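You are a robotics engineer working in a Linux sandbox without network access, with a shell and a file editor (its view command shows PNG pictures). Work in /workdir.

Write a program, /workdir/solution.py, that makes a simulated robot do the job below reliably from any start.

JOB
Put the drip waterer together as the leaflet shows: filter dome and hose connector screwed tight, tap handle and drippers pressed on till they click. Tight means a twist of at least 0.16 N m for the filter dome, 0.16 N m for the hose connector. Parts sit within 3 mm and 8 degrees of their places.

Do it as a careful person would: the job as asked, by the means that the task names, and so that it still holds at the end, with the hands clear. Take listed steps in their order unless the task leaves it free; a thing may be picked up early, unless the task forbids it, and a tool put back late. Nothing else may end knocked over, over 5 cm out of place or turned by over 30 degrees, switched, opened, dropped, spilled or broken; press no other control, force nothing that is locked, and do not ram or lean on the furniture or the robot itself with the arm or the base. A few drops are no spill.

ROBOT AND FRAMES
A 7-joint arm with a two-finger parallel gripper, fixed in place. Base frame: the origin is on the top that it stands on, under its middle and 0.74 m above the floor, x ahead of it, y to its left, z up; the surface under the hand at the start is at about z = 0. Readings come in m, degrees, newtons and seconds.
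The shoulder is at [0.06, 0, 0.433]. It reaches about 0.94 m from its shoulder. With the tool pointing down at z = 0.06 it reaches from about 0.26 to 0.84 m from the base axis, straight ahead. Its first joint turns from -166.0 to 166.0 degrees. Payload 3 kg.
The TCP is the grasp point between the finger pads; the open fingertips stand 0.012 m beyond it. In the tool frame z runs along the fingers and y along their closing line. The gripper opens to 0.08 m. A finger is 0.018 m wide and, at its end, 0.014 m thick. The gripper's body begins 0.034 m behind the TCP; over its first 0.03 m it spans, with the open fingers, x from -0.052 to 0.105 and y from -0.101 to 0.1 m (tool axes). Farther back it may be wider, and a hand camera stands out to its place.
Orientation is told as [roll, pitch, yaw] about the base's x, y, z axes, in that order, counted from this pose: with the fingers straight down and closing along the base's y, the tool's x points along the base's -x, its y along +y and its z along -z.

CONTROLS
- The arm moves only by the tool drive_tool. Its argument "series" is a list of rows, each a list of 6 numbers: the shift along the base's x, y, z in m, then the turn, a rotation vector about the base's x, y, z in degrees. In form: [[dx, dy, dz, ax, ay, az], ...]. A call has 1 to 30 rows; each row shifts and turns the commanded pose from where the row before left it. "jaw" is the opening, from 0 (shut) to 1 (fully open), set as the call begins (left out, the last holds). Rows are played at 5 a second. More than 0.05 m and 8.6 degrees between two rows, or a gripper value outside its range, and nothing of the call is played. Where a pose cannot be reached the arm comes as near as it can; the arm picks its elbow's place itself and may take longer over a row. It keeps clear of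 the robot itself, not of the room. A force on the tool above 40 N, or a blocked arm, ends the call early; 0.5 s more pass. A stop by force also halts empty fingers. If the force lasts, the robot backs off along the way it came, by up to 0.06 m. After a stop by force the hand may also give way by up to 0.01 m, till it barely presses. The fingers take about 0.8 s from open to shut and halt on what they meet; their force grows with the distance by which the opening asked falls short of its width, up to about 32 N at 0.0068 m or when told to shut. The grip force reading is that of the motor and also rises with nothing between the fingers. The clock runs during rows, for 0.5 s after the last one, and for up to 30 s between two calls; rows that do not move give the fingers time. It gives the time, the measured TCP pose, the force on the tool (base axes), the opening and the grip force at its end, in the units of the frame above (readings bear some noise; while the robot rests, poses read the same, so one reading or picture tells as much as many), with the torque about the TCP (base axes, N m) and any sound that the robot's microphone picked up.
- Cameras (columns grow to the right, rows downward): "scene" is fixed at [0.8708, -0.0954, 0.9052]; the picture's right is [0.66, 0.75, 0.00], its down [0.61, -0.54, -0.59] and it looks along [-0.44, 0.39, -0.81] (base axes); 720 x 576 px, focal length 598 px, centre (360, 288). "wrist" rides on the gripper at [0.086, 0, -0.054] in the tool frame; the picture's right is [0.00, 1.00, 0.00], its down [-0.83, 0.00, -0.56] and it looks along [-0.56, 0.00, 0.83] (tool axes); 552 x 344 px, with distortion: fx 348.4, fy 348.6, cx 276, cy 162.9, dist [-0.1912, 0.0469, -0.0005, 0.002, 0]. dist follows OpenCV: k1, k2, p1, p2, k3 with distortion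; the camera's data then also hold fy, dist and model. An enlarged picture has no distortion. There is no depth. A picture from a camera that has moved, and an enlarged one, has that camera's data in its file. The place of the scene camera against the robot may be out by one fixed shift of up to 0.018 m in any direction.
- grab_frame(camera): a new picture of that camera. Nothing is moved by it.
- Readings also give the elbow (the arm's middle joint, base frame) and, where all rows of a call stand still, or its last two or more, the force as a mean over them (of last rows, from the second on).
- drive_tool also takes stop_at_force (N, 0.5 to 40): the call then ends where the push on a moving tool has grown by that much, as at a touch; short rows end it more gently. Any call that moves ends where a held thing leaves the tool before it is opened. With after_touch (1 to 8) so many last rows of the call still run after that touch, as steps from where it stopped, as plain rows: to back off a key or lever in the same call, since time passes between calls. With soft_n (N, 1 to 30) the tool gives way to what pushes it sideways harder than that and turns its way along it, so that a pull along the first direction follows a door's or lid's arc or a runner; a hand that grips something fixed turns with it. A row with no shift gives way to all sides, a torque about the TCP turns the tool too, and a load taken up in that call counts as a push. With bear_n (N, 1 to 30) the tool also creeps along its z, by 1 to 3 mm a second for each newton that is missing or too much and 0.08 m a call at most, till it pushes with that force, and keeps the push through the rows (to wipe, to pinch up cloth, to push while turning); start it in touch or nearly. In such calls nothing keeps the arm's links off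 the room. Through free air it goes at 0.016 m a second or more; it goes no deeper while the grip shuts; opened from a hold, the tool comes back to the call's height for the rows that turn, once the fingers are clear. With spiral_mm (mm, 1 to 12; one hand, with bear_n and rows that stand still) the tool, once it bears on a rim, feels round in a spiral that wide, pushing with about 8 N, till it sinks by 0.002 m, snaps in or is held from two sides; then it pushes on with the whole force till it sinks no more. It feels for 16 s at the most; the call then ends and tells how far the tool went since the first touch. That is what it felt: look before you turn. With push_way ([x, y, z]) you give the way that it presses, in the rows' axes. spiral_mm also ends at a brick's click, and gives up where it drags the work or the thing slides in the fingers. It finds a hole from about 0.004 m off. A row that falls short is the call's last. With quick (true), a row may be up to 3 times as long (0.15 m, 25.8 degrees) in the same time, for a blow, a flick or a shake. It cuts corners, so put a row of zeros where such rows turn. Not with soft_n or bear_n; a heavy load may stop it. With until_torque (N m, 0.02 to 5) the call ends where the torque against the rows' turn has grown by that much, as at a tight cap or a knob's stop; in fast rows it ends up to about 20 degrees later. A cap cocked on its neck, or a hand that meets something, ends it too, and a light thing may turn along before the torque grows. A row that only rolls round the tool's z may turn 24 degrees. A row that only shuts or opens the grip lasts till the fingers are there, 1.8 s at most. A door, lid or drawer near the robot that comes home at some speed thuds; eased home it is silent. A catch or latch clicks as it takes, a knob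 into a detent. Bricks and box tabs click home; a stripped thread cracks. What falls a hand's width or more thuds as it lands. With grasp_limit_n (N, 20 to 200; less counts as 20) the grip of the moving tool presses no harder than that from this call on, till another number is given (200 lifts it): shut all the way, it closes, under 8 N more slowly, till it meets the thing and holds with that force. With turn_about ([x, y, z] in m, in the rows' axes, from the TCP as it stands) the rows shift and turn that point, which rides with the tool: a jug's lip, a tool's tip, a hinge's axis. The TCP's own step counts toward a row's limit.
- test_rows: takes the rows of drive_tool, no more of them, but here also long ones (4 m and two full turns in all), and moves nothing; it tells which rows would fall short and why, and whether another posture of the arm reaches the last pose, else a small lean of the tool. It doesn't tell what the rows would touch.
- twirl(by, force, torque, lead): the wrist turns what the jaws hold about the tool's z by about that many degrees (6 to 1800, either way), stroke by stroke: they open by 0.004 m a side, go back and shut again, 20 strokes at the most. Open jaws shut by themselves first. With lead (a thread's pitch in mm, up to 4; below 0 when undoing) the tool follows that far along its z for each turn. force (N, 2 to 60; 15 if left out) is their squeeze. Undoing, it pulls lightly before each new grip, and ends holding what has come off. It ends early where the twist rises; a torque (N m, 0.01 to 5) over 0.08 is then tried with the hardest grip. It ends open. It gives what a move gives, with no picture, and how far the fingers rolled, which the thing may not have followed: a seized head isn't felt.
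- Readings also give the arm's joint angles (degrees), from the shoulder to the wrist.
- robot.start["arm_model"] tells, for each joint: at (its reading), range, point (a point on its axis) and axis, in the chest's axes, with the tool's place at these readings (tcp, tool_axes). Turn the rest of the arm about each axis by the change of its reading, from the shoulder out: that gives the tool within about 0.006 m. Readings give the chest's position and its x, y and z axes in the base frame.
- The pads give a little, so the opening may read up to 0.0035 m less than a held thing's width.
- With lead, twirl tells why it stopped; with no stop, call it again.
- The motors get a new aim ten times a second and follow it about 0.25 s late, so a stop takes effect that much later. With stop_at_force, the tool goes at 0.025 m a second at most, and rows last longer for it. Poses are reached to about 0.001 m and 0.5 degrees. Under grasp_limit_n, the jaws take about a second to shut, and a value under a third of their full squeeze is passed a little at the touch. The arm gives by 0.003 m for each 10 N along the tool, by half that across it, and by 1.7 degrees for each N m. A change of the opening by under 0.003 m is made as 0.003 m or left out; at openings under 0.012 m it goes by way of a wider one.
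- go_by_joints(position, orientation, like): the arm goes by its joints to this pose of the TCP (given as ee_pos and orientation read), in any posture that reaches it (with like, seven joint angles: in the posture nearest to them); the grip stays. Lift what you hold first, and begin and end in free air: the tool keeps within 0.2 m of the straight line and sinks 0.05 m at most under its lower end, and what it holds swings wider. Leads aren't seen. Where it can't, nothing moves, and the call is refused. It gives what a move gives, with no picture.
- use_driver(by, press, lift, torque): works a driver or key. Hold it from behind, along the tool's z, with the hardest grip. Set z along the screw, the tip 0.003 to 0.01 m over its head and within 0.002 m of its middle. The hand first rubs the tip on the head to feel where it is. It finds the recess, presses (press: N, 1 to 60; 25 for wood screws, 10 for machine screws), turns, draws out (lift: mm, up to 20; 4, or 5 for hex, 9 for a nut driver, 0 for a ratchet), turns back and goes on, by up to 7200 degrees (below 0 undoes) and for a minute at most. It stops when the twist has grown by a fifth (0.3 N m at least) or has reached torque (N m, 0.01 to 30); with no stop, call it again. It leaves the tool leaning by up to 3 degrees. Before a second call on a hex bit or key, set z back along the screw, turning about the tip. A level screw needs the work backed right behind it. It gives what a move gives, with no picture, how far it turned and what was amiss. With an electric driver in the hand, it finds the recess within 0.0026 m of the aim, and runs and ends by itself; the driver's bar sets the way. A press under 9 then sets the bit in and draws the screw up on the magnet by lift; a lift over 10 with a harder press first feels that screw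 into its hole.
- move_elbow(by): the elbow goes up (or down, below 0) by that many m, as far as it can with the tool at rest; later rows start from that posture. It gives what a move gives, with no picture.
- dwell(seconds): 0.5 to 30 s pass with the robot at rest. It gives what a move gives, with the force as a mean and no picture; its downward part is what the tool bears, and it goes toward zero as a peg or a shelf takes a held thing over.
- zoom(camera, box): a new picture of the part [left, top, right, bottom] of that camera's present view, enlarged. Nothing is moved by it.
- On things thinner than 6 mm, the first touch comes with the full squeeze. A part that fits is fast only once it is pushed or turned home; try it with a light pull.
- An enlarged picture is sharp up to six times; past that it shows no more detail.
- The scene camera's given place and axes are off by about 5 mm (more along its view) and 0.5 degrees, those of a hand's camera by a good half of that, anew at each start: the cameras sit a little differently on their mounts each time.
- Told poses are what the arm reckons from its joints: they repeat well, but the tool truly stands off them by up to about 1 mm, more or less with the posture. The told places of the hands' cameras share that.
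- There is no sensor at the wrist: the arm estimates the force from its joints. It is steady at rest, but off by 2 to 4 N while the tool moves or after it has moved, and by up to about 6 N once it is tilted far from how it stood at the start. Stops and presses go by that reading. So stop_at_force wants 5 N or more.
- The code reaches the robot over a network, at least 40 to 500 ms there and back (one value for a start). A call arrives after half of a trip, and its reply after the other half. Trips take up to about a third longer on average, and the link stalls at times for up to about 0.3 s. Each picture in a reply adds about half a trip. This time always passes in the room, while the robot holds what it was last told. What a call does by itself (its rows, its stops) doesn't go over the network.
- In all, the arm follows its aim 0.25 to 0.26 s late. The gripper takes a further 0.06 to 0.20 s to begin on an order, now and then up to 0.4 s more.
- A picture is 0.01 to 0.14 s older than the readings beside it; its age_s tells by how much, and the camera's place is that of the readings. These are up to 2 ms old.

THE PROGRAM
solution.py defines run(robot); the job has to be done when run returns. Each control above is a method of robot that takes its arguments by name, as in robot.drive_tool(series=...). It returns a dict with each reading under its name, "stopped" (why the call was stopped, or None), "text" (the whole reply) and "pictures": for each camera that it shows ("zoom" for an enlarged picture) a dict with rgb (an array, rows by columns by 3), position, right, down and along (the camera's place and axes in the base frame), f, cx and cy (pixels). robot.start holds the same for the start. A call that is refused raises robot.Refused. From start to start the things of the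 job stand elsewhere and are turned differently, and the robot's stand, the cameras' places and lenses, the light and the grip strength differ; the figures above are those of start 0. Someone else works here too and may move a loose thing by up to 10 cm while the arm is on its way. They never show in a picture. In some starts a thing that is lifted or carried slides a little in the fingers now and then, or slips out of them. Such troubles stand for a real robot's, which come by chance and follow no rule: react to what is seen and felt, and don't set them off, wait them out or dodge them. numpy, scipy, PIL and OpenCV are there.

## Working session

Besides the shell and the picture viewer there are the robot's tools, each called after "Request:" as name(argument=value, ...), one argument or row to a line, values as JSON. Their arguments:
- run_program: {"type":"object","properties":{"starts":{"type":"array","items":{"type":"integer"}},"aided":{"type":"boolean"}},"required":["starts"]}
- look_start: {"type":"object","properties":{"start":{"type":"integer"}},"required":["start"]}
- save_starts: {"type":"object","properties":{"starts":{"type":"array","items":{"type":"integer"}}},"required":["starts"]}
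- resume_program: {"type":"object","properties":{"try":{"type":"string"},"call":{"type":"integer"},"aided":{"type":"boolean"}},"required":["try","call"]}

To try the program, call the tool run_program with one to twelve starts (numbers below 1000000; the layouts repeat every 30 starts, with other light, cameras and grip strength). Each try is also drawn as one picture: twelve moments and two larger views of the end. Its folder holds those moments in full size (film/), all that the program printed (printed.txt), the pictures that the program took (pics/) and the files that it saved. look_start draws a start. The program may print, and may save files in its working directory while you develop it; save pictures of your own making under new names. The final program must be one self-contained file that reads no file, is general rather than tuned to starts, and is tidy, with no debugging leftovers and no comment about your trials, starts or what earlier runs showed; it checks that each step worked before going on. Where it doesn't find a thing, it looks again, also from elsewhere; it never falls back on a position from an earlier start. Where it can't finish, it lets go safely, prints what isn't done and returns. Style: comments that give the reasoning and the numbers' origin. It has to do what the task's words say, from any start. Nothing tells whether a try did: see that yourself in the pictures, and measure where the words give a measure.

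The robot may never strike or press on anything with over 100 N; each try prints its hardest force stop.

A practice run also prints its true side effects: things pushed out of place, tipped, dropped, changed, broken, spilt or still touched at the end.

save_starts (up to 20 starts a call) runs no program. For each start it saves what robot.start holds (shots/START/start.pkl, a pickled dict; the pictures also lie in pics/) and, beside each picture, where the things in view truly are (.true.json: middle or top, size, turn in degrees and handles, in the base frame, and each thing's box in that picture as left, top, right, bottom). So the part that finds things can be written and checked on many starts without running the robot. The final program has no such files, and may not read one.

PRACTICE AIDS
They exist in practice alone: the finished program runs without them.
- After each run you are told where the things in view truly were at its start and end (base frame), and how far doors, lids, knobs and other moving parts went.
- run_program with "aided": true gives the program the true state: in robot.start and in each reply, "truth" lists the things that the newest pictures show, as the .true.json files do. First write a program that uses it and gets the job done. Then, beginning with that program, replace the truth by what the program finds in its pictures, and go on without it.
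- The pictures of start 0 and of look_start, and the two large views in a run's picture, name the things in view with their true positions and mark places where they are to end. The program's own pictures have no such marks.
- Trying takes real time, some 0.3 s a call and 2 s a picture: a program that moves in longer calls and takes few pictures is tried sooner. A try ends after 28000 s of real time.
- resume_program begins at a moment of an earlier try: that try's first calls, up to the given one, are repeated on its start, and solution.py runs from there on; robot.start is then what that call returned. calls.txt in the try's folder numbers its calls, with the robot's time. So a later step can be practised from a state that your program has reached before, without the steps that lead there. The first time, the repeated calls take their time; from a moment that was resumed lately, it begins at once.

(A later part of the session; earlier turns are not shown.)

```bash
cd /workdir && cat src/j_job.py
```

```text
# ---------------------------------------------------------------------------
# The job.
# ---------------------------------------------------------------------------

# Each part has to be tight with 0.16 N m. The twist reads with a scatter of 0.06 N m, so two
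# readings have to pass it by twice that.
TIGHT = 0.28


class Job:
    def __init__(self, robot):
        self.arm = Arm(robot)
        self.eyes = Eyes(self.arm)
        self.bench = self.planner = None
        self.hold = None        # how the part in the hand is held
        self.home = None        # the tool's pose at which that part is home

    def prepare(self):
        self.eyes.survey()
        self.bench = self.eyes.bench
        self.planner = Planner(self.arm, self.bench)

    # Taking, holding and setting down

    def carry(self, grip):
        bench = self.bench
        bench.grip, bench.held.pose = grip, self.arm.pose @ inv(grip)
        self.arm.load = place(inv(grip), bench.held.skin)

    def holding(self):
        """The pads give, so the opening may read up to 3.5 mm under the part's width."""
        return -4.5 < self.arm.opening - self.hold.width < 2.5

    def let_go(self, opening):
        if self.bench.held:
            self.carry(self.bench.grip)
        self.bench.held, self.arm.load = None, np.zeros((0, 3))
        self.arm.grip(opening)

    def check_hold(self, over_seat=False):
        """Measures how the part sits in the fingers by now. False if it is there but can't be made out."""
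        grip = self.eyes.in_hand(over_seat)
        if not self.holding():
            raise Trouble(f"the {self.bench.held.name} has slipped out")
        if grip is not None:
            self.carry(grip)
        return grip is not None

    def pick(self, part, move, pictures):
        arm, bench = self.arm, self.bench
        grip = inv(part.skewed(part.pose, move.skew)) @ move.tool
        arm.grip(move.opening)
        arm.travel(move.start, bench.obstacles())
        # Round parts roll a little, and someone may have moved things while the arm was on its way.
        arm.wait()
        expected = part.pose
        self.eyes.glance()
        picture = self.eyes.snap(part.middle(expected), 70 + part.radius)
        T, supports = bench.refine(pictures + [picture], part, expected)
        log("recheck", np.array(supports), difference(expected, T))  # DEV
        tool = part.skewed(T, move.skew) @ grip
        if supports[-1] < 0.4 or hand_clearance(tool, move.opening, bench.loose(but=part)) < 0:
            raise Trouble(f"things have moved round the {part.name}")
        part.pose = T
        arm.slide(tool @ shift(z=-8))
        arm.feel(tool, 7)
        miss = difference(np.eye(4), inv(tool) @ arm.pose)
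        log("pick error", miss)  # DEV
        if length(miss[:3]) > 4:
            raise Trouble(f"the fingers met something before the {part.name}")
        self.hold = move.hold
        arm.grip(0, grasp_limit_n=20 if move.hold.out else 200)       # the ring is soft
        if not self.holding():
            arm.grip(move.opening)
            raise Trouble(f"the {part.name} was missed")
        bench.held = part
        self.carry(grip @ step(miss * [1, 0, 1, 0, 1, 0]))            # the pads have lined it up the other ways
        arm.slide(shift(z=20) @ arm.pose)
        self.check_hold()

    def put(self, *rests):
        """Sets the held part down on a free spot of the mat, in the first of the rests that its grip allows."""
        arm, bench, part = self.arm, self.bench, self.bench.held
        for rest in rests:
            move = self.planner.put(part, bench.grip, self.hold, rest)
            if move is not None:
                break
        else:
            raise NoWay(f"there is no way to set the {part.name} down")
        arm.travel(move.start, bench.obstacles())
        known = self.check_hold()
        self.eyes.glance()
        tool = shift(z=MAT_TOP - place(part.pose, part.points)[:, 2].min()) @ arm.pose
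        if min(hand_clearance(tool, self.hold.opening, bench.loose()), clearance(place(tool, arm.load), bench.loose())) < 2:
            raise Trouble(f"the spot for the {part.name} is no longer free")
        arm.slide(shift(z=6 if known else 22) @ tool)
        arm.feel(shift(z=-1.5) @ tool)
        log("put", place(arm.pose @ inv(bench.grip), part.points)[:, 2].min(), part.tilt(arm.pose @ inv(bench.grip)))  # DEV
        self.let_go(self.hold.opening)
        part.pose = self.planner.settled(part, part.pose, rest)
        arm.wait()
        arm.slide(arm.pose @ shift(z=-STANDOFF))

    def fetch(self, part):
        """Gets the part into the hand, upright. A lying part is first stood up and then taken anew from above."""
        for _ in range(6):
            pictures = self.eyes.locate(part)
            move = self.planner.take(part, part.pose)
            if move is None:
                raise NoWay(f"the {part.name} can't be reached")
            log("take", part.name, move.hold.axis, move.rest, angle(move.tool[:3, 2], -UP), move.cost, move.skew)  # DEV
            self.pick(part, move, pictures)
            if move.rest is None:
                return
            self.put(move.rest, *part.rests)
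        raise Trouble(f"the {part.name} does not stay standing")

    # Mounting

    def height(self):
        """How far the hand is over its place for the part that is home."""
        return self.arm.pose[2, 3] - self.home[2, 3]

    def hover(self, part):
        """Brings the held part over its seat, and measures both in one picture."""
        arm, bench = self.arm, self.bench
        for _ in range(3):
            planned = bench.grip
            move = self.planner.mount(part, planned, self.hold)
            if move is None:
                raise NoWay(f"there is no way to the seat of the {part.name}")
            arm.travel(move.start, bench.obstacles())
            if not self.check_hold(over_seat=True):
                break
            slip = difference(planned, bench.grip)
            if length(slip[:3]) < 2 and length(slip[3:]) < 4:
                seat = bench.seat(part)
                spin = heading((inv(seat) @ part.pose)[:2, 0])
                self.home = seat @ turn("z", spin if part.round else 180 * round(spin / 180)) @ bench.grip
                return
        raise Trouble(f"the {part.name} has shifted in the fingers")

    def set_on(self, part):
        """Lowers the held part onto its fitting."""
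        arm = self.arm
        self.hover(part)
        save_state(self, "hover%d" % self.bench.parts.index(part))  # DEV
        arm.heard = ""
        arm.slide(shift(z=max(part.rise, part.drop) + 5) @ self.home)
        if part.over:
            arm.slide(shift(z=part.rim + 4) @ self.home, stride=2, stop_at_force=8)
        arm.feel(shift(z=part.drop) @ self.home)
        log("touch", self.height())  # DEV
        if part.joint != "laid":
            arm.bear(6)
            log("bear", self.height())  # DEV
            if self.height() > part.rim - 2.5:       # it may be standing on the rim
                outcome = arm.bear(10, spiral_mm=4)["stopped"] or ""
                log("spiral", self.height(), outcome)  # DEV
                self.home[:2, 3] = arm.pose[:2, 3]
                # The dome's thread begins right at the rim, so there only the sideways feel can tell.
                caught = part.pitch and "it sank" in outcome and self.height() < part.rim + 6
                if self.height() > part.rim - 2.5 and not caught and self.lift_off(part):
                    raise Trouble(f"the {part.name} does not go on")
        if not self.holding():
            raise Trouble(f"the {part.name} has slipped out")
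        part.mounted = True

    def lift_off(self, part):
        """Draws the held part straight up from its seat. False if the fitting holds on to it."""
        # Ceasing to push already changes the force by up to 10 N; the rest is a light pull.
        for _ in range(2):
            self.arm.slide(shift(z=part.rise + HOVER) @ self.home, stride=2, stop_at_force=16)
            log("lift off", self.height())  # DEV
            if self.height() > part.rise + HOVER / 2:
                return True
        return False

    def release(self, part):
        self.let_go(self.hold.width + 7)
        part.pose = self.bench.seat(part)

    def come_back(self, part):
        """Brings the empty hand to where it let the part go."""
        arm, above = self.arm, shift(z=STANDOFF) @ self.home
        if length(arm.pose[:2, 3] - above[:2, 3]) > 5 or angle(arm.pose[:3, 0], above[:3, 0]) > 5:
            move = self.planner.reach(self.home, above, self.bench.obstacles(but=part), stroke=STROKE * (part.joint == "screwed"))
            if move is None:
                raise NoWay(f"there is no way back to the {part.name}")
            arm.grip(self.hold.width + 7)
            arm.travel(move.start, self.bench.obstacles())

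    def press(self, part):
        """Pushes the part home: in the fingers as far as they hold it, then with the fingertips from above."""
        arm = self.arm
        if self.bench.held:
            for force in (11, 16):          # from about 18 N on it would slide in the fingers
                if "snap" not in arm.heard:
                    arm.bear(force)
                    log("push", force, self.height(), arm.heard)  # DEV
            self.release(part)
            if "snap" in arm.heard:
                return
        else:
            self.come_back(part)
        top, opening = part.push
        on_top = self.home.copy()
        on_top[:3, 3] = at(self.bench.seat(part), z=top) - 12 * on_top[:3, 2]
        arm.slide(shift(z=part.rim + 5) @ on_top)
        arm.slide(shift(z=part.rim + 3) @ on_top)
        arm.grip(opening)
        arm.feel(on_top)
        for force in (15, 22, 29):          # push fits take up to about 25 N
            arm.bear(force)
            left = arm.pose[2, 3] - on_top[2, 3]
            log("press", force, left, arm.heard)  # DEV
            if "snap" in arm.heard or (part.joint == "pushed" and left < 1):
                return
        if left > 1.2:
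            raise Trouble(f"the {part.name} does not go home")

    def screw(self, part):
        """Screws the part on, stroke by stroke, until it resists with more than the twist asked for."""
        arm, seat = self.arm, self.bench.seat(part)
        axis, idle, turned = seat[:3, 3], [0.0], 0.0
        if self.bench.held:
            height = self.height()
        else:
            self.come_back(part)
            height = 0.0
        # After the first stroke the hand takes the part square and on its axis.
        square = seat @ turn("z", heading((inv(seat) @ self.home)[:2, 0]) - 180) @ shift(z=self.home[2, 3] - axis[2]) @ FINGERS_DOWN
        while turned < 6 * 360:
            if not self.bench.held:
                arm.slide(shift(z=max(0.0, height - part.pitch * turned / 360)) @ square, stride=6)
                # The fingers slip on the part at about 0.6 N m with these grips, which spares the thread.
                arm.grip(0, grasp_limit_n=20 if self.hold.width > 40 else 200)
                if not self.holding():
                    raise Trouble(f"the {part.name} is not on its thread")
            left = STROKE
            while left > 10:
                went = arm.swing(axis, -left, 5, bear_n=5, push_way=[0, 0, -1], until_torque=0.25)
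                left, turned = left - went, turned + went
                if not arm.reply["stopped"]:
                    idle.append(arm.twist)
                    break
                if left < 24:
                    break
                # The stop may have been the reading's scatter. Only the twist at rest tells, over one flat of the part.
                twists = []
                for _ in range(8):
                    arm.swing(axis, -3, 3)
                    twists.append(arm.twist - np.median(idle))
                log("twists", turned, height - part.pitch * turned / 360, np.array(twists))  # DEV
                if sorted(twists)[-2] > TIGHT:
                    self.release(part)
                    return
                left, turned = left - 24, turned + 24
            self.release(part)
            arm.drive([[0, 0, 0.4, 0, 0, (STROKE - left) / 5]] * 5)       # back, and up by what the push had added
        raise Trouble(f"the {part.name} does not get tight")

    def confirm(self, part):
        """Lifts the hand off and looks whether the part sits as the job asks, within 3 mm and 8 degrees."""
        self.arm.slide(shift(z=STANDOFF + part.drop) @ frame(self.arm.pose[:3, :3], self.home[:3, 3]))
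        off = self.look_at_seat(part)
        if off is None or length(off[:3]) > 3 or length(off[3:5 if part.round else 6]) > 8:
            raise Trouble(f"the {part.name} does not sit right")

    def look_at_seat(self, part):
        off = self.eyes.inspect(part)
        if off is None:
            part.mounted, part.sure = False, 0.0
        return off

    def back_off(self):
        """Leaves whatever the hand is at, and sets down what it still holds."""
        arm, part = self.arm, self.bench.held
        if part and self.holding() and not part.mounted and self.at_seat(part):
            part.mounted = not self.lift_off(part)
        if part and (part.mounted or not self.holding()):
            self.let_go(self.hold.width + 7)
            part.pose, part.sure = (self.bench.seat(part), 1.0) if part.mounted else (part.pose, 0.0)
        if arm.lowest(arm.pose) < 125:          # 8 mm over the highest thing on the bench, the mounted dome
            arm.slide(arm.pose @ shift(z=-25), stride=3, stop_at_force=25)
        if self.bench.held:
            self.put(*part.rests)

    def at_seat(self, part):
        off = at(inv(self.bench.seat(part)) @ self.arm.pose @ inv(self.bench.grip))
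        return length(off[:2]) < 10 and off[2] < part.rise + HOVER / 2

    def fit(self, part):
        """One step of the leaflet, tried anew where something goes wrong."""
        for attempt in range(8):
            self.planner.whim = 0.5 * attempt
            try:
                if attempt:
                    self.back_off()
                    if part.mounted:
                        self.look_at_seat(part)
                if not part.mounted:
                    self.fetch(part)
                    self.set_on(part)
                {"laid": self.release, "screwed": self.screw}.get(part.joint, self.press)(part)
                self.confirm(part)
                return
            except Trouble as trouble:
                print(f"{trouble}; trying again")
                log("TROUBLE", trouble)  # DEV
        raise Trouble(f"the {part.name} could not be fitted")

    def leave(self):
        """Ends with an empty hand, well above the work."""
        arm = self.arm
        try:
            if self.bench and self.bench.held:
                self.back_off()
        except Trouble:
            if self.bench.held:         # there is no planned way down, so it goes straight down until it touches
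                arm.slide(shift(z=-arm.lowest(arm.pose)) @ arm.pose, stride=3, stop_at_force=6)
                self.let_go(self.hold.opening)
        arm.slide(shift(z=max(0.0, 180 - arm.lowest(arm.pose))) @ arm.pose, stride=5, stop_at_force=20)
        arm.grip(80)


def run(robot):
    job, done = Job(robot), 0
    try:
        job.prepare()
        for part in job.bench.parts:
            job.fit(part)
            done += 1
            save_state(job, "done%d" % done)  # DEV
        print("The drip waterer is put together.")
    except Trouble as trouble:
        print(f"Stopped: {trouble}. Not fitted:", ", ".join(part.name for part in make_parts()[done:]))
    job.leave()
```

```bash
cd /workdir && cat src/c_arm.py src/f_things.py
```

```text
# ---------------------------------------------------------------------------
# Moving the arm.
# ---------------------------------------------------------------------------

class Trouble(Exception):
    """A step did not work out; whoever asked for it looks again and tries anew."""


class NoWay(Trouble):
    """No clear way was found, and the arm has not moved."""


class Arm:
    CRUISE = 75.0       # a height that clears any loose part, wherever it may have been moved to

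    def __init__(self, robot):
        self.robot = robot
        self.load = np.zeros((0, 3))        # surface points of what the fingers hold, in the tool's axes
        self.random = np.random.default_rng(0)
        self.heard = ""
        self.read(robot.start)

    def read(self, reply):
        self.reply = reply
        R = Rotation.from_euler("xyz", reply["orientation"], degrees=True).as_matrix()
        self.pose = frame(R @ FINGERS_DOWN[:3, :3], 1000 * np.array(reply["ee_pos"]))
        self.joints = np.array(reply["joint angles"])
        self.opening = 1000 * reply["grip_width"]
        self.twist = reply["wrist_torque"][2]
        self.heard += "".join(line for line in reply["text"].splitlines() if line.startswith("heard"))
        return reply

    def call(self, control, **arguments):
        try:
            reply = getattr(self.robot, control)(**arguments)
        except self.robot.Refused as refusal:
            raise Trouble(f"{control} was refused: {refusal}") from None
        trace(control, arguments, reply)  # DEV
        return self.read(reply)

    def drive(self, rows, **options):
        """drive_tool, with the rows' shifts in mm."""
        series = np.reshape(rows, (-1, 6)) * np.r_[np.full(3, 0.001), np.ones(3)]
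        return self.call("drive_tool", series=series.tolist(), **options)

    def wait(self, seconds=0.5):
        return self.call("dwell", seconds=seconds)

    def grip(self, opening, **options):
        return self.drive(np.zeros(6), jaw=float(np.clip(opening / 80, 0, 1)), **options)

    def slide(self, T, stride=15.0, **options):
        """Straight to the pose T, `stride` mm a row."""
        d = difference(self.pose, T)
        n = int(np.clip(np.ceil(max(length(d[:3]) / stride, length(d[3:]) / 5)), 1, 28))
        return self.drive([d / n] * n + [np.zeros(6)], **options)

    def feel(self, T, force=5):
        """Towards T until something is touched; at 5 mm a second the stop's lag adds only a millimetre."""
        return self.slide(T, stride=1.0, stop_at_force=force)

    def bear(self, force, **options):
        """Presses straight down with that force."""
        return self.drive(np.zeros((8, 6)), bear_n=force, push_way=[0, 0, -1], **options)

    def swing(self, axis, degrees, pace, **options):
        """Turns about the vertical through the point `axis`, `pace` degrees a row. Returns how far it got."""
        start, n = self.pose, int(np.ceil(abs(degrees) / pace))
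        poses = shift(*axis) @ turn("z", np.linspace(0, degrees, n + 1)) @ shift(*-axis) @ start
        self.drive([difference(a, b) for a, b in zip(poses, poses[1:])] + [np.zeros(6)], **options)
        return abs(difference(start, self.pose)[5])

    def room(self, q, blocks):
        """How far the robot and its load stay from everything in the postures q."""
        T = tool_pose(q)
        least = np.minimum(hand_clearance(T, self.opening, blocks + STAND + TRUNK), arm_clearance(q, blocks + STAND))
        if len(self.load):
            least = np.minimum(least, clearance(place(T, self.load), blocks + STAND + TRUNK))
        return least

    def lowest(self, T):
        return place(T, np.vstack([finger_points(self.opening), PALM_POINTS[::7], self.load]))[..., 2].min(-1)

    def route(self, goal, blocks, wanted):
        """Postures to pass on the way to `goal`, straight in joint space, as low over things as is safe."""
        start = self.joints
        ends = tool_pose(np.array([start, goal]))
        room, low = self.room(np.array([start, goal]), blocks) - 1, self.lowest(ends) - 4
        log("route room", room) if room.min() < 0 else 0  # DEV

        def clear(a, b):
            q = np.linspace(a, b, 2 + int(np.abs(a - b).max() / 2))
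            # Near its two ends a way can't have more room than the ends have themselves.
            T = tool_pose(q)
            gone = T[:, None, :3, 3] - ends[:, :3, 3]
            need = np.minimum(wanted, (room + 0.2 * np.maximum(0, length(gone) - 60 * (room > 8))).min(1))
            height = np.minimum(self.CRUISE, (low + 0.4 * length(gone[..., :2])).min(1))
            return (self.lowest(T) >= height).all() and all(
                (self.room(q[k::4], blocks) >= need[k::4]).all() for k in range(min(4, len(q))))

        def raised(q, T):
            """Ways from q straight up, each longer than the one before."""
            ways = [[q]]
            for rise in (30, 60, 100, 150, 220):
                q = follow(q, shift(z=rise) @ T)
                if q is None or not clear(ways[-1][-1], q):
                    break
                ways.append(ways[-1] + [q])
            return ways

        def shortened(way):
            if len(way) < 2:
                return []
            k = next(k for k in range(len(way) - 1, 0, -1) if k == 1 or clear(way[0], way[k]))
            return [way[k]] + shortened(way[k:])

        if clear(start, goal):
            return [goal]
        trees = raised(start, ends[0]), raised(goal, ends[1])
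        for out, back in sorted(itertools.product(*trees), key=lambda pair: len(pair[0]) ** 3 + len(pair[1]) ** 3)[1:]:
            if clear(out[-1], back[-1]):
                return shortened(out + back[::-1])
        # Otherwise ways grow from both ends towards chance postures with the hand high, until two of them meet.
        for tries in range(500):
            aim = start + self.random.uniform() * (goal - start)
            aim[[1, 3]] += self.random.uniform() * (np.array([0, 110]) - aim[[1, 3]])
            aim = np.clip(aim + self.random.normal(0, 8 + tries / 15, 7), JOINT_LOW + 6, JOINT_HIGH - 6)
            tree = trees[tries % 2]
            way = min(tree, key=lambda way: length(way[-1] - aim))
            q = way[-1] + (aim - way[-1]) * self.random.choice([0.1, 0.3, 1.0])
            if clear(way[-1], q):
                tree.append(way + [q])
                out, back = (min(tree, key=lambda way: length(way[-1] - q)) for tree in trees)
                if clear(out[-1], back[-1]):
                    return shortened(out + back[::-1])
        raise NoWay("no clear way to the next pose")

    def travel(self, goal, blocks, wanted=18.0):
        """To the posture `goal`, in pieces short enough that the arm keeps to the checked way."""
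        for stop in self.route(goal, blocks, wanted):
            start = self.joints
            pieces = int(np.ceil(np.max(np.abs(stop - start) / [40, 30, 40, 40, 60, 50, 90]) - 0.01))
            for q in np.linspace(start, stop, pieces + 1)[1:]:
                T = tool_pose(q)
                turned = Rotation.from_matrix(T[:3, :3] @ FINGERS_DOWN[:3, :3]).as_euler("xyz", degrees=True)
                reply = self.call("go_by_joints", position=(T[:3, 3] / 1000).tolist(),
                                  orientation=turned.tolist(), like=q.tolist())
                if reply["stopped"] or length(self.pose[:3, 3] - T[:3, 3]) > 10:
                    raise Trouble(f"the arm was stopped on its way: {reply['stopped']}")

    def choices(self, T, blocks, wanted=8.0):
        """Clear postures for the pose T with their costs: the handiest first, each well unlike those before."""
        q = postures(T)
        cost = awkwardness(q) + np.abs(q - self.joints).sum(1) / 600
        while np.isfinite(cost).any():
            k = np.argmin(cost)
            clear = arm_clearance(q[k], blocks + STAND) > wanted
            if clear:
                yield q[k], cost[k]
            cost[np.abs(q - q[k]).max(1) < (35 if clear else 15)] = np.inf


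# ---------------------------------------------------------------------------
# The things of the job. Sizes were measured in close pictures of the hand's camera.
# The manifold's frame lies on the table under its middle: x runs from the inlet to the
# last outlet, and y points to the leaflet.
# ---------------------------------------------------------------------------

MAT_TOP, BODY_TOP = 8.0, 50.0
INLET_X, TAP_X, FILTER_X = -145.0, -88.0, -20.0
OUTLET_X = 46.0 + 35.0 * np.arange(4)
INLET = [lathe((10, 50), (10, 59.5), (8.6, 61)) + [INLET_X, 0, 0]]
TAP = [place(shift(TAP_X) @ turn("z", 30), lathe((10.9, 50), (10.9, 55), sides=6)),
       brick(3.2, 3.2, 55, 67) + [TAP_X, 0, 0]]
OUTLETS = [[lathe((2.9, 50), (2.9, 57.7), (1.8, 61), sides=16) + [x, 0, 0]] for x in OUTLET_X]
BORE = [lathe((12.5, 69)) + [FILTER_X, 0, 0]]
BRASS = INLET + TAP + sum(OUTLETS, [])

MAT = box((-400, 400), (-160, 170), (-50, MAT_TOP))
TABLE = box((-2000, 2000), (-2000, 2000), (-200, 0))
BASE_PLATE = box((-180, 180), (-45, 45), (0, 18))
CORNER_STOPS = [box(sorted((160 * i, 188 * i)), sorted((26 * j, 53 * j)), (0, 18)) for i in (-1, 1) for j in (-1, 1)]
BODY = [box((-166, 166), (-17, 17), (0, BODY_TOP)), post(27.5, 0, 55, FILTER_X), post(18.5, 0, 69, FILTER_X)]
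FITTINGS = [post(10, 0, 61, INLET_X), post(11, 0, 55, TAP_X), post(5, 0, 67, TAP_X)] + [post(3, 0, 61, x) for x in OUTLET_X]
RING_RAILS = [box((x - 3, x + 3), (22, 98), (0, 18)) for x in (-264, -236)]
RING_REST = box((-267, -233), (22, 98), (0, 18))
# The leaflet leans back by 30 degrees from y = 180 to the window sill; the wall is behind it.
LEAFLET = [Block(shift(0, 180) @ turn("x", -30) @ shift(0, 40, 150), np.array([210.0, 40.0, 160.0])),
           box((-210, 210), (180, 380), (0, 4))]
WALL = [box((-2000, 2000), (330, 900), (245, 300)), box((-2000, 2000), (380, 900), (0, 2000))]


UPRIGHT, UPSIDE_DOWN = (0, 0), (180, 0)


@dataclass
class Hold:
    """A way to pinch a part: along which of its axes, how high up, and how wide it is there."""
    axis: str
    height: float
    width: float
    backs: tuple = (0, 3, 6)        # how far the TCP may stay behind that point
    final: bool = True              # whether the part can be mounted in this hold
    out: float = 0.0                # how far the pinch is from the part's axis

    @property
    def opening(self):
        """7 mm to spare on each side; inside the ring there is room for 4."""
        return self.width + (8 if self.out else 14)


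@dataclass(eq=False)
class Part:
    """A loose part. Its frame lies in the middle of the face that is down once it is mounted."""
    name: str
    colour: str
    pieces: list            # convex pieces that make up its outline
    blocks: list            # its bulk, for keeping clear of it
    rests: list             # turns about its x and y that it can come to rest in
    holds: list
    seat: tuple             # x and z of its frame on the manifold, and z of the top of what it goes on
    joint: str              # "laid", "pushed", "screwed" or "clicked"
    pitch: float = 0.0      # of its thread; both threads take three turns
    lean: float = 5.0       # it settles when let go with this tilt: two thirds of what tips it over
    drop: float = 0.0       # how far over its seat it has to be let go
    over: float = 0.0       # the top of anything higher that it has to pass over on its way down
    push: tuple = None      # the height of the face that fingertips can press on, and their opening for it
    tone: float = None      # its log(red / green), where another part has a like colour
    cap: list = None        # the piece that alone shows its colour from afar
    round: bool = True
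    convex: bool = False    # see-through or latticed: only the hull of its colour is of use
    pose: np.ndarray = None
    sure: float = 0.0       # how well the last sighting bore that pose out, from 0 to 1
    mounted: bool = False

    def __post_init__(self):
        self.points = np.vstack(self.pieces)
        self.rim = self.seat[2] - self.seat[1]
        self.rise = max(self.seat[2], self.over) - self.seat[1]
        self.outline = [self.points] if self.convex else self.pieces
        self.height = self.points[:, 2].max()
        self.radius = length(self.points[:, :2]).max()
        self.skin = np.vstack([block.skin(9) for block in self.blocks])

    def middle(self, T=None):
        return at(self.pose if T is None else T, z=self.height / 2)

    def resting(self, rest, yaw, x, y, level):
        """Its pose in that rest, with its middle over (x, y) and its lowest point at z = level."""
        T = turn("x", rest[0]) @ turn("y", rest[1]) @ shift(z=-self.height / 2)
        return shift(x, y, level - place(T, self.points)[:, 2].min()) @ turn("z", yaw) @ T

    def tilt(self, T=None):
        return angle((self.pose if T is None else T)[..., :3, 2], UP)

    def nudged(self, T, x):
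        """The pose T shifted by x[:3] and turned by x[3:6] about the part's middle."""
        middle = self.middle(T)
        return shift(*middle) @ step(x) @ shift(*-middle) @ T

    def skewed(self, T, yaw):
        return self.nudged(T, np.r_[np.zeros(5), yaw])


def make_parts():
    """The parts in the order of the leaflet's steps 2 to 7."""
    sector = np.array([(r * np.cos(a), r * np.sin(a), z) for r in (19.5, 27) for a in (0, np.pi / 12) for z in (0, 5)])
    ring = [place(turn("z", a), sector) for a in range(0, 360, 15)]
    cartridge = [lathe((12, 0), (12, 47), (11, 48))]
    dome = [lathe((25.2, 0), (25.2, 16)), lathe((22.3, 16), (22.3, 57), (20.5, 59))]
    connector = [lathe((15.6, 0), (15.6, 17), (13, 20.5)), lathe((8.2, 20.5), (8.2, 28.5)),
                 lathe((6.6, 28.5), (6.6, 32.5)), lathe((6.6, 32), (7.8, 33), (7.8, 39), (5.8, 43))]
    handle = [brick(8, 8, 0, 12, 0.6), brick(24, 6, 12, 28, 3)]
    dripper = [lathe((9.4, 0), (9.4, 19.5), (3.3, 22)), lathe((3.3, 22), (2.6, 27.3), sides=12),
               lathe((2.6, 27.3), (3.3, 28), (1.8, 33), sides=12)]
    parts = [
        Part("sealing ring", "red", ring, [post(27, 0, 5)], [UPRIGHT],
             [Hold("x", 2.5, 9, (10.2,), out=22.5)], (FILTER_X, 55, 69), "laid", drop=15.5, convex=True),
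        Part("filter cartridge", "yellow", cartridge, [post(12, 0, 48)], [UPRIGHT, (90, 0)],
             [Hold("x", 40, 24, (0,)), Hold("x", 28, 24, final=False)], (FILTER_X, 55, 69), "pushed",
             lean=15, push=(48, 0), tone=0.16, cap=[lathe((12, 43), (12, 48))], convex=True),
        Part("filter dome", "blue", dome, [post(25.5, 0, 16), post(22.5, 16, 59)], [UPRIGHT, (94, 0)],
             [Hold("x", 40, 46, (0,))], (FILTER_X, 58.5, 69), "screwed", pitch=3.0, lean=25, over=103, convex=True),
        Part("hose connector", "yellow", connector, [post(16, 0, 20.5), post(8.2, 20.5, 43)], [UPRIGHT, (109, 0)],
             [Hold("x", 13, 31)], (INLET_X, 50.5, 61), "screwed", pitch=1.7, lean=33, tone=0.34),
        Part("tap handle", "orange", handle, [box((-8, 8), (-8, 8), (0, 12)), box((-24, 24), (-6, 6), (12, 28))],
             [UPRIGHT, (97, 0), UPSIDE_DOWN, (0, 37)], [Hold("x", 20, 48, final=False), Hold("y", 21, 12, (6,))],
             (TAP_X, 56, 67), "clicked", lean=15, push=(28, 0), round=False),
    ]
    for colour, x in zip(("red", "black", "green", "white"), OUTLET_X):
        parts.append(Part(f"{colour} dripper", colour, dripper, [post(9.5, 0, 21), post(3.3, 21, 33)],
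                          [UPRIGHT, (89, 0)], [Hold("x", 12, 18.8), Hold("z", 16.5, 33, final=False)],
                          (x, 50.5, 61), "clicked", lean=25, push=(21.5, 9)))
    return parts


def corners(blocks):
    return [block.skin(15 if block.round else 1e4) for block in blocks]


def find_manifold(picture):
    """The manifold's pose to some millimetres, from its dark green plate and its two big brass fittings."""
    cell = 5.0
    x, y = np.meshgrid(*[np.arange(-900, 900, cell)] * 2)

    def from_above(colour, z):
        points = np.stack([x, y, np.full_like(x, z)], -1)
        pixels = picture.pixels(points)
        shown = picture.inside(pixels) & (place(inv(picture.pose), points)[..., 2] > 50)
        return picture.sample(picture.colour(colour), pixels) * shown

    plate, brass = from_above("plate", 18), from_above("yellow", 57)
    brass = ramp(cv2.blur(brass, (3, 3)) - cv2.blur(brass, (11, 11)), 0, 0.4)
    brass = cv2.GaussianBlur(cv2.dilate(brass, np.ones((2, 2))), (0, 0), 0.8)
    u, v = np.meshgrid(*[cell * np.arange(-44, 45)] * 2)
    best = (0.0, None)
    for yaw in np.arange(0, 360, 1.5):
        c, s = np.cos(np.radians(yaw)), np.sin(np.radians(yaw))
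        # The body hides the plate's middle, so only the rim counts, against what lies round it.
        outside = np.maximum(np.abs(c * u + s * v) - 180, np.abs(c * v - s * u) - 45)
        rim, around = (outside > -15) & (outside <= 0), (outside > 0) & (outside < 25)
        match = cv2.filter2D(plate, -1, np.float32(rim / rim.sum() - 2 * around / around.sum()))
        for along in (INLET_X, TAP_X):
            move = np.float32([[1, 0, -along * c / cell], [0, 1, -along * s / cell]])
            match = match * (0.6 + 0.4 * cv2.warpAffine(brass, move, brass.shape))
        match *= (y * c - x * s > 100) & (np.hypot(x, y) < 800)       # in reach, and facing the robot
        k = np.unravel_index(np.argmax(match), match.shape)
        if match[k] > best[0]:
            best = (match[k], shift(x[k], y[k]) @ turn("z", yaw))
    log("manifold score", float(best[0]) * 100)  # DEV
    return best[1] if best[0] > 0.18 else None


def blobs(picture, part, hidden):
    """Filled masks of the patches that have the part's colour."""
    mask = np.uint8((picture.colour(part.colour) > 0.5) & (hidden == 0))
    gap = int(np.clip(picture.f / 170, 1, 9)) if part.convex else 1
    closed = cv2.morphologyEx(mask, cv2.MORPH_CLOSE, cv2.getStructuringElement(cv2.MORPH_ELLIPSE, (2 * gap + 1,) * 2))
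    if part.colour in ("black", "white", "blue"):       # drops shadow lines, edges of the mat and grain
        closed = cv2.morphologyEx(closed, cv2.MORPH_OPEN, np.ones((3, 3), np.uint8))
    outlines = cv2.findContours(closed, cv2.RETR_EXTERNAL, cv2.CHAIN_APPROX_SIMPLE)[0]
    for outline in sorted(outlines, key=cv2.contourArea, reverse=True)[:25]:
        if cv2.contourArea(outline) > 25:
            blob = np.zeros_like(mask)
            cv2.fillPoly(blob, [cv2.convexHull(outline) if part.convex else outline], 1)
            yield blob


def centroid(mask):
    m = cv2.moments(mask, True)
    return np.array([m["m10"], m["m01"]]) / max(m["m00"], 1), m["m00"]


def guesses(picture, part, blob, level):
    """Resting poses that explain the blob, as (overlap, pose). level(point) is the ground's z."""
    middle, area = centroid(blob)
    spot = picture.on_level(middle, MAT_TOP + 12)
    typical = picture.scale(spot) ** 2 * part.radius * (2 * part.height if part.height > 10 else 3 * part.radius)
    if not 0.2 < area / typical < 2.0:
        return []
    doubt = 0.0
    if part.tone is not None:
        tone = np.median(picture.tones[0][(blob > 0) & (picture.colour(part.colour) > 0.5)])
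        doubt = 2.5 * max(0.0, abs(tone - part.tone) - 0.07)
    ground, found = level(spot), []
    for rest, outline in [(rest, part.outline) for rest in part.rests] + [(UPRIGHT, part.cap)] * bool(part.cap):
        plain = rest in (UPRIGHT, UPSIDE_DOWN)
        for yaw in [0] if plain and part.round else range(0, 180 if plain else 360, 15):
            T = part.resting(rest, yaw, 0, 0, ground)
            z = place(T, np.vstack(outline))[:, 2].mean()
            T = shift(*picture.on_level(middle, z)[:2]) @ T
            mask = picture.paint(outline, inv(picture.pose) @ T)
            off = middle - centroid(mask)[0]
            mask = np.roll(mask, np.rint(off[::-1]).astype(int), (0, 1))
            T = shift(*(picture.on_level(middle + off, z) - picture.on_level(middle, z))) @ T
            both = np.count_nonzero(mask & blob)
            # The cartridge and the dome are set out standing; many a lying pose has much the same outline.
            unlikely = 0.1 * (part.convex and not plain)
            found.append((both / (np.count_nonzero(mask) + area - both) - doubt - unlikely, T))
    return found
```

```bash
cd /workdir && cat src/g_bench.py src/h_eyes.py
```

```text
# ---------------------------------------------------------------------------
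# What is known of the bench, and finding the parts in a picture of it.
# ---------------------------------------------------------------------------

class Bench:
    def __init__(self, manifold):
        self.manifold = manifold
        self.parts = make_parts()
        self.held = self.grip = None      # the part in the hand, and the tool's pose in that part's frame

    def ground(self, point):
        """The height of what lies under the point: the rails, the manifold's plate, the mat or the table."""
        local = np.r_[at(inv(self.manifold), *point)[:2], 4.0]
        for block in (RING_REST, BASE_PLATE, MAT):
            if block.distance(local) < 0:
                return block.pose[2, 3] + block.half[2]
        return 0.0

    def obstacles(self, but=None, margin=0.0):
        """Everything but the part `but` and what the hand holds; loose parts count as `margin` bigger."""
        fixed = [TABLE, MAT, BASE_PLATE] + CORNER_STOPS + BODY + FITTINGS + RING_RAILS + LEAFLET + WALL
        blocks = [block.moved(self.manifold) for block in fixed]
        for part in self.parts:
            if part not in (but, self.held) and part.pose is not None:
                blocks += [block.moved(part.pose, 0.0 if part.mounted else margin) for block in part.blocks]
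        return blocks

    def loose(self, but=None):
        return [block.moved(part.pose) for part in self.parts for block in part.blocks
                if part.sure and not part.mounted and part not in (but, self.held)]

    def seat(self, part):
        return self.manifold @ shift(part.seat[0], 0, part.seat[1])

    def fingers(self, picture):
        """Where the fingers cover the picture."""
        pieces = [(piece + [0, picture.opening / 2, 0]) * [1, side, 1] for piece in corners(FINGER) for side in (1, -1)]
        return grown(picture.paint(pieces, inv(picture.pose) @ picture.tool), picture.f / 90)

    def clutter(self, picture, part=None):
        """Where the picture shows things that must not be taken for the part."""
        view = inv(picture.pose)
        mask = picture.paint(corners(BODY + FITTINGS + LEAFLET), view @ self.manifold)
        mask |= picture.paint(corners(STAND + TRUNK), view)
        for other in self.parts:
            if other is not part and (other.mounted or other is self.held):
                mask |= picture.paint([other.points], view @ other.pose)
        return grown(mask, picture.f / 120) | self.fingers(picture)

    def mat_colour(self, picture):
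        """The mat's colour in the picture, or None where little of it shows."""
        u, v = grid(np.arange(4, picture.size[1], 8), np.arange(4, picture.size[0], 8))
        x, y = place(inv(self.manifold), picture.on_level(np.c_[u, v], MAT_TOP)).T[:2]
        bare = (np.abs(x) < 390) & (np.abs(y - 5) < 155) & ((np.abs(x) > 195) | (np.abs(y) > 60))
        bare &= self.clutter(picture)[v, u] == 0
        return np.median(picture.raw[v[bare], u[bare]], 0) if bare.mean() > 0.15 else None

    def spot(self, picture, part):
        """Poses that the part may have in the picture, as (overlap, pose), the best first."""
        found, hidden = [], self.clutter(picture, part)
        fringe = grown(np.pad(hidden[1:-1, 1:-1], 1, constant_values=1), 2)
        for blob in blobs(picture, part, hidden):
            x, y, _ = at(inv(self.manifold), *picture.on_level(centroid(blob)[0], MAT_TOP + 12))
            if abs(x) < 600 and -450 < y < 380:
                cut = 0.15 * (blob & fringe).any()        # it may be the tip of something bigger
                found += [(overlap - cut, T) for overlap, T in guesses(picture, part, blob, self.ground)]
        for rival in self.parts:        # two parts of one colour can't both be the same patch
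            if rival.colour == part.colour and rival not in (part, self.held) and rival.sure:
                found = [(overlap, T) for overlap, T in found
                         if overlap > rival.sure or length(part.middle(T) - rival.middle()) > 22]
        return sorted(found, key=lambda guess: -guess[0])

    def shows(self, picture, part, T):
        """The share of the part's image at pose T that has its colour; None if that place is out of sight."""
        mask = picture.paint(part.pieces, inv(picture.pose) @ T) > 0
        open_view = mask & (self.clutter(picture, part) == 0)
        if not picture.inside(picture.pixels(place(T, part.skin))).all() or open_view.sum() <= 0.7 * mask.sum():
            return None
        return float(np.mean(picture.colour(part.colour)[open_view] > 0.5))

    def notice(self, picture):
        """Brings the loose parts' places up to date from a wide picture, as someone may have moved them."""
        for part in self.parts:
            if part.mounted or part is self.held:
                continue
            share = self.shows(picture, part, part.pose) if part.sure else None
            if share is not None and share < 0.1:
                log("   gone:", part.name)  # DEV
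                part.sure = 0.0
            for overlap, T in self.spot(picture, part)[:1]:
                # A second patch of the colour has to look very right to count against a known place.
                elsewhere = part.sure and share is None and length(part.middle(T) - part.middle()) > 25
                if overlap > max(0.45, min(part.sure, 0.78) if elsewhere else part.sure):
                    if part.pose is not None and length(part.middle(T) - part.middle()) > 25: log("   moved:", part.name, part.middle(), part.middle(T), overlap)  # DEV
                    part.pose, part.sure = T, overlap

    def refine(self, pictures, part, T, reach=3.0):
        """The pose near T that suits the part's outline in the pictures, and its support in each."""
        # Near the mat's edge a part may lie half on the table, 8 mm lower, and so at any slope.
        ways = 1.2 * max(part.radius, part.height / 2) * np.vstack([np.eye(3)[:2], -np.eye(3)[:2]])
        spread = [3, 3, 0.7, 2, 2, 10]
        if len({self.ground(part.middle(T) + way) for way in ways}) > 1:
            spread, reach = [4, 4, 4, 7, 7, 10], 1.7 * reach
        # The tool stands off its told pose a little differently at each picture.
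        sights = [Sight(picture, part.outline, part.colour,
                        lambda x, k=k, back=inv(picture.pose): back @ shift(*np.r_[x[6:], 0, 0, 0][3 * k:3 * k + 3]) @ part.nudged(T, x),
                        self.clutter(picture, part)) for k, picture in enumerate(pictures)]
        x, _ = fit(sights, spread + [0.5] * (3 * len(pictures) - 3), reach)
        show(f"refine {part.name}", sights, x)  # DEV
        return part.nudged(T, x), [sight.support * min(1.0, sight.count / 25) for sight in sights]

    def measure(self, pictures, part):
        """The part's pose from close pictures, or None. Rival guesses are told apart by their edges."""
        tried, best = [], (0.0, None)
        for overlap, T in sorted(sum((self.spot(picture, part) for picture in pictures), []), key=lambda guess: -guess[0]):
            if overlap < 0.4 or len(tried) == 5:
                break
            if all(length(d[:3]) > 6 or length(d[3:]) > 40 for d in (difference(T, other) for other in tried)):
                tried.append(T)
                T, supports = self.refine(pictures, part, T)
                log("   guess", part.name, overlap, np.array(supports), part.middle(T), part.tilt(T))  # DEV
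                if min(supports) > 0.5 and overlap / 2 + np.mean(supports) > best[0]:
                    best = (overlap / 2 + np.mean(supports), T)
        return best[1]


# ---------------------------------------------------------------------------
# Looking with the hand's camera.
# ---------------------------------------------------------------------------

# Spots on the manifold's frame to look at from high up: first the mat, then what lies round it.
SURVEY = [(0, -60), (-270, -60), (270, -60), (-270, 70), (270, 70), (0, 70)]
OUTSKIRTS = [(0, -260), (-280, -260), (280, -260), (-480, 0), (480, 0), (-380, 230), (380, 230)]


class Eyes:
    def __init__(self, arm):
        self.arm = arm
        self.lens = Picture(arm.robot.start["pictures"]["wrist"])
        self.mount = inv(arm.pose) @ self.lens.told
        self.correction = np.eye(4)
        self.mat = None
        self.bench = None

    def snap(self, point=None, field=None):
        """A picture: the whole view, or the part of it that is `field` mm wide at the point."""
        size = np.array(self.lens.size[::-1])
        middle, half = size / 2, size / 2
        if point is not None:
            seen = at(inv(self.arm.pose @ self.mount), *point)
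            half = half * np.clip(self.lens.f * field / max(seen[2], 1) / size[0], 1 / 6, 1)
            middle = np.clip(self.lens.lens(seen), half, size - half)
        raw = self.arm.robot.zoom(camera="wrist", box=[int(v) for v in np.r_[middle - half, middle + half]])
        picture = Picture(raw["pictures"]["zoom"], self.correction, self.mat, self.arm.opening, self.arm.pose)
        if self.bench and self.bench.held:
            self.bench.held.pose = self.arm.pose @ inv(self.bench.grip)
        mat = self.bench.mat_colour(picture) if self.bench else None
        if mat is not None:
            self.mat = mat
            picture.balance(mat)
        return picture

    def glance(self):
        picture = self.snap()
        self.bench.notice(picture)
        return picture

    def face(self, point, distance, azimuths, elevations, rolls=(0,), unlike=None, margin=20.0):
        """Brings the camera to look at the point, from the handiest of these directions. False if none will do."""
        arm, blocks = self.arm, self.bench.obstacles()
        azimuth, elevation, roll = grid(azimuths, elevations, rolls)
        camera = shift(*point) @ turn("z", azimuth) @ turn("y", -90 - elevation) @ turn("z", roll - 90) @ shift(z=-distance)
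        T = camera @ inv(self.mount)
        tilt = angle(T[:, :3, 2], -UP)
        ok = tilt < 62
        if unlike is not None:
            ok &= angle(camera[:, :3, 2], unlike) > 28
        tall = [block for block in blocks + STAND + TRUNK if block.distance(point) > 22]
        ok &= clearance(np.linspace(at(camera), point, 24).swapaxes(0, 1), tall) > 10
        ok[ok] = hand_clearance(T[ok], 80, blocks + STAND + TRUNK) > margin
        options = []
        for k in np.flatnonzero(ok):
            for q, cost in itertools.islice(arm.choices(T[k], blocks, margin), 1):
                options.append((cost + tilt[k] / 40, k, q))
        for _, _, q in sorted(options)[:3]:
            try:
                arm.travel(q, blocks, margin)
            except NoWay:
                continue
            arm.grip(80)        # takes the fingers out of the view and lets the arm come to rest
            return True
        return False

    def overlook(self, x, y, margin=20.0):
        """A wide view down on that spot of the manifold's frame. False if the camera can't get there."""
        point, yaw = at(self.bench.manifold, x, y, MAT_TOP), heading(self.bench.manifold[:2, 0])
        return (self.face(point, 380, yaw + np.array([-120, -90, -60]), [90, 78, 66], [0, 180, 20, -20], margin=margin)
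                or self.face(point, 380, np.arange(0, 360, 30), [75, 60, 45], [0, 180], margin=margin))

    def sweep(self):
        """Pictures in which the manifold may show: the first ones, then from a ring high round the shoulder."""
        arm = self.arm
        yield Picture(arm.robot.start["pictures"]["scene"])
        yield self.snap()
        bearing = heading(arm.pose[:2, 3])
        for swing in (0, -45, -90, 45, 90):
            T = turn("z", bearing + swing) @ shift(380, 0, 430) @ turn("y", -35) @ FINGERS_DOWN
            q, _ = next(arm.choices(T, [TABLE]), (None, None))
            if q is not None and abs(wrap(bearing + swing)) < 110:
                arm.travel(q, [TABLE.moved(shift(z=min(280, arm.pose[2, 3] - 40)))])
                arm.wait()
                yield self.snap()
                yield Picture(arm.robot.grab_frame(camera="scene")["pictures"]["scene"])

    def survey(self):
        """Finds the manifold and the parts, and learns how the camera really sits on the hand."""
        for picture in self.sweep():
            rough = find_manifold(picture)
            if rough is not None:
                self.bench = Bench(rough)
                # The scene camera may misplace things by 35 mm, so the first way keeps that much farther off.
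                better = find_manifold(self.snap()) if self.overlook(*SURVEY[0], margin=50.0) else None
                if better is not None:
                    self.bench.manifold = better
                    break
        else:
            raise Trouble("the manifold was not found")
        self.glance()
        for spot in SURVEY[1:] + OUTSKIRTS:
            if (spot in SURVEY or not all(part.sure for part in self.bench.parts)) and self.overlook(*spot):
                self.glance()
        for _ in range(3):
            if self.calibrate():
                return
        raise Trouble("the manifold could not be measured")

    def fittings(self, picture, view):
        """Sights of the manifold's bare brass fittings and of the filter's bore."""
        hidden = self.bench.fingers(picture)
        for part in self.bench.parts:
            if part.pose is not None:
                hidden |= grown(picture.paint([part.points], inv(picture.pose) @ part.pose), picture.f / 100)
        return [Sight(picture, BRASS, "yellow", view, hidden), Sight(picture, BORE, "dark", view, hidden)]

    def calibrate(self):
        """Fits the camera's seat on the hand and the manifold's pose together, to views from all round."""
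        manifold, pictures = self.bench.manifold, []
        for x, azimuth in ((-105, -90), (-105, -160), (-10, -120), (-10, -20), (95, -30), (95, -150)):
            point, azimuth = at(manifold, x, 0, 55), heading(manifold[:2, 0]) + azimuth
            if any(self.face(point, 170, azimuth + np.array([-wide, 0, wide]), [56, 70]) for wide in (20, 45)):
                self.glance()
                pictures.append(self.snap(point, 170))
        sights = []
        for k, picture in enumerate(pictures):
            sights += self.fittings(picture, lambda x, k=k, told=picture.told: inv(told @ step(x[:6]))
                                    @ shift(*x[10 + 3 * k:13 + 3 * k]) @ manifold @ shift(*x[6:9]) @ turn("z", x[9]))
        if len(pictures) < 4:
            return False
        # Spreads: the camera's seat as the robot's description tells, the manifold as found, the arm's 1 mm.
        spread = [3, 3, 3, 0.35, 0.35, 0.35, 6, 6, 0.4, 2] + [0.4] * (3 * len(pictures))
        x, _ = fit(sights, spread, 12)
        x, _ = fit(sights, spread, 4, x)
        log("calibration", x[:6], x[6:10], np.abs(x[10:]).max(), np.array([s.support for s in sights]))  # DEV
        self.correction = step(x[:6])
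        self.bench.manifold = manifold @ shift(*x[6:9]) @ turn("z", x[9])
        return np.median([sight.support for sight in sights[::2]]) > 0.55

    def search(self, part):
        """Wide views, nearest to where the part was last seen first, until it shows."""
        last = np.zeros(3) if part.pose is None else at(inv(self.bench.manifold), *part.middle())
        spots = sorted(SURVEY + OUTSKIRTS, key=lambda spot: length(spot - last[:2]))
        for spot in [last[:2]] + spots:
            if self.overlook(*spot):
                self.glance()
                if part.sure:
                    return
        raise Trouble(f"the {part.name} is nowhere to be seen")

    def locate(self, part):
        """Measures the loose part's pose from two sides, and returns the pictures."""
        for _ in range(4):
            if not part.sure:
                self.search(part)
            pictures = []
            while part.sure and len(pictures) < 2:
                point, unlike = part.middle(), pictures[0].pose[:3, 2] if pictures else None
                if not any(self.face(point, distance, np.arange(0, 360, 30), elevations, rolls, unlike) for distance, elevations, rolls
                           in ((190, [56, 70], [0]), (220, [35, 45, 60, 80], [0, 45, -45]), (300, [30, 45, 60, 80], [0, 90, -90, 180]))):
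                    break
                self.glance()
                if length(part.middle() - point) > 25:
                    pictures = []
                else:
                    pictures.append(self.snap(part.middle(), 150))
            T = self.bench.measure(pictures, part) if pictures and part.sure else None
            if T is not None:
                part.pose, part.sure = T, 1.0
                log("located", part.name, part.middle(), "tilt", part.tilt(), "heading", heading(T[:3, 2]))  # DEV
                return pictures
            part.sure = 0.0
        raise Trouble(f"the {part.name} could not be measured")

    def in_hand(self, over_seat):
        """The grip as a picture shows it, or None. Over the seat, the same picture corrects the manifold's place."""
        arm, bench, part, grip = self.arm, self.bench, self.bench.held, self.bench.grip
        arm.wait()
        T = arm.pose @ inv(grip)
        picture = self.snap(at(T) if over_seat else part.middle(T), 135)
        back = inv(picture.pose) @ arm.pose
        # Between flat pads a part can slide along them and swing about the closing line, and little else.
        spread = [1.5, 0.6, 3, 1, 5, 1] if not part.holds[0].out else [1.5, 1, 2, 4, 4, 4]
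        sag = np.r_[-arm.pose[2, :3] * [1, 0, 1], 0, 0, 0]
        best = (0.4, None)
        for slid, swung in itertools.product((0, 5, 10), (0, -15, 15)):
            held = step(slid * sag) @ turn("y", swung) @ inv(grip)
            sight = Sight(picture, part.outline, part.colour, lambda x: back @ step(x) @ held, bench.fingers(picture))
            x, _ = fit([sight], spread, 3.5)
            support = sight.support * min(1.0, sight.count / 25)
            if support > best[0] + 0.05:
                best = (support, step(x) @ held)
                show(f"held {part.name}", [sight], x)  # DEV
            if best[0] > (0.8 if slid or swung else 0.55):
                break
        if best[1] is None:
            keep("lost", picture)  # DEV
            return None
        log("in hand", part.name, best[0], difference(inv(grip), best[1]))  # DEV
        part.pose = arm.pose @ best[1]
        if over_seat:
            manifold = bench.manifold
            sights = self.fittings(picture, lambda x: inv(picture.pose) @ manifold @ shift(*x))
            x, spread = fit(sights, [1, 1, 0.2], 3)
            show("seat", sights, x)  # DEV
            log("seat", x, spread, sights[0].support, sights[0].count)  # DEV
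            if sights[0].support > 0.5:
                bench.manifold = manifold @ shift(x[0], x[1])
        return inv(best[1])

    def inspect(self, part):
        """The part's shift and turn from its seat, in the manifold's axes; None if it isn't on it."""
        bench, seat = self.bench, self.bench.seat(part)
        self.arm.wait()
        for azimuth in (None, -60, -120):
            if azimuth is not None and not self.face(part.middle(seat), 190, heading(seat[:2, 0]) + azimuth + np.array([-20, 0, 20]), [50, 65]):
                continue
            picture = self.snap(part.middle(seat), 135)
            view = inv(picture.pose)
            hidden = bench.fingers(picture)
            if part.joint == "laid":
                hidden |= picture.paint([lathe((19, 55), (19, 70))], view @ bench.manifold @ shift(FILTER_X))
            outline = part.cap or part.outline        # the cartridge's foot is out of sight in the bore
            for other in bench.parts:
                if other.mounted and other.seat[0] != part.seat[0]:
                    hidden |= picture.paint(other.pieces, view @ other.pose)
            for height in (0, 5, 10):
                sight = Sight(picture, outline, part.colour, lambda x: view @ seat @ step(x), hidden)
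                x, _ = fit([sight], [0.7, 0.7, 6, 2, 2, 4], 3.5, np.r_[0.0, 0, height, 0, 0, 0])
                show(f"seated {part.name}", [sight], x)  # DEV
                log("seated?", part.name, x, sight.support, sight.count)  # DEV
                if sight.support > 0.55 and sight.count > 25:
                    return x
        return None
```

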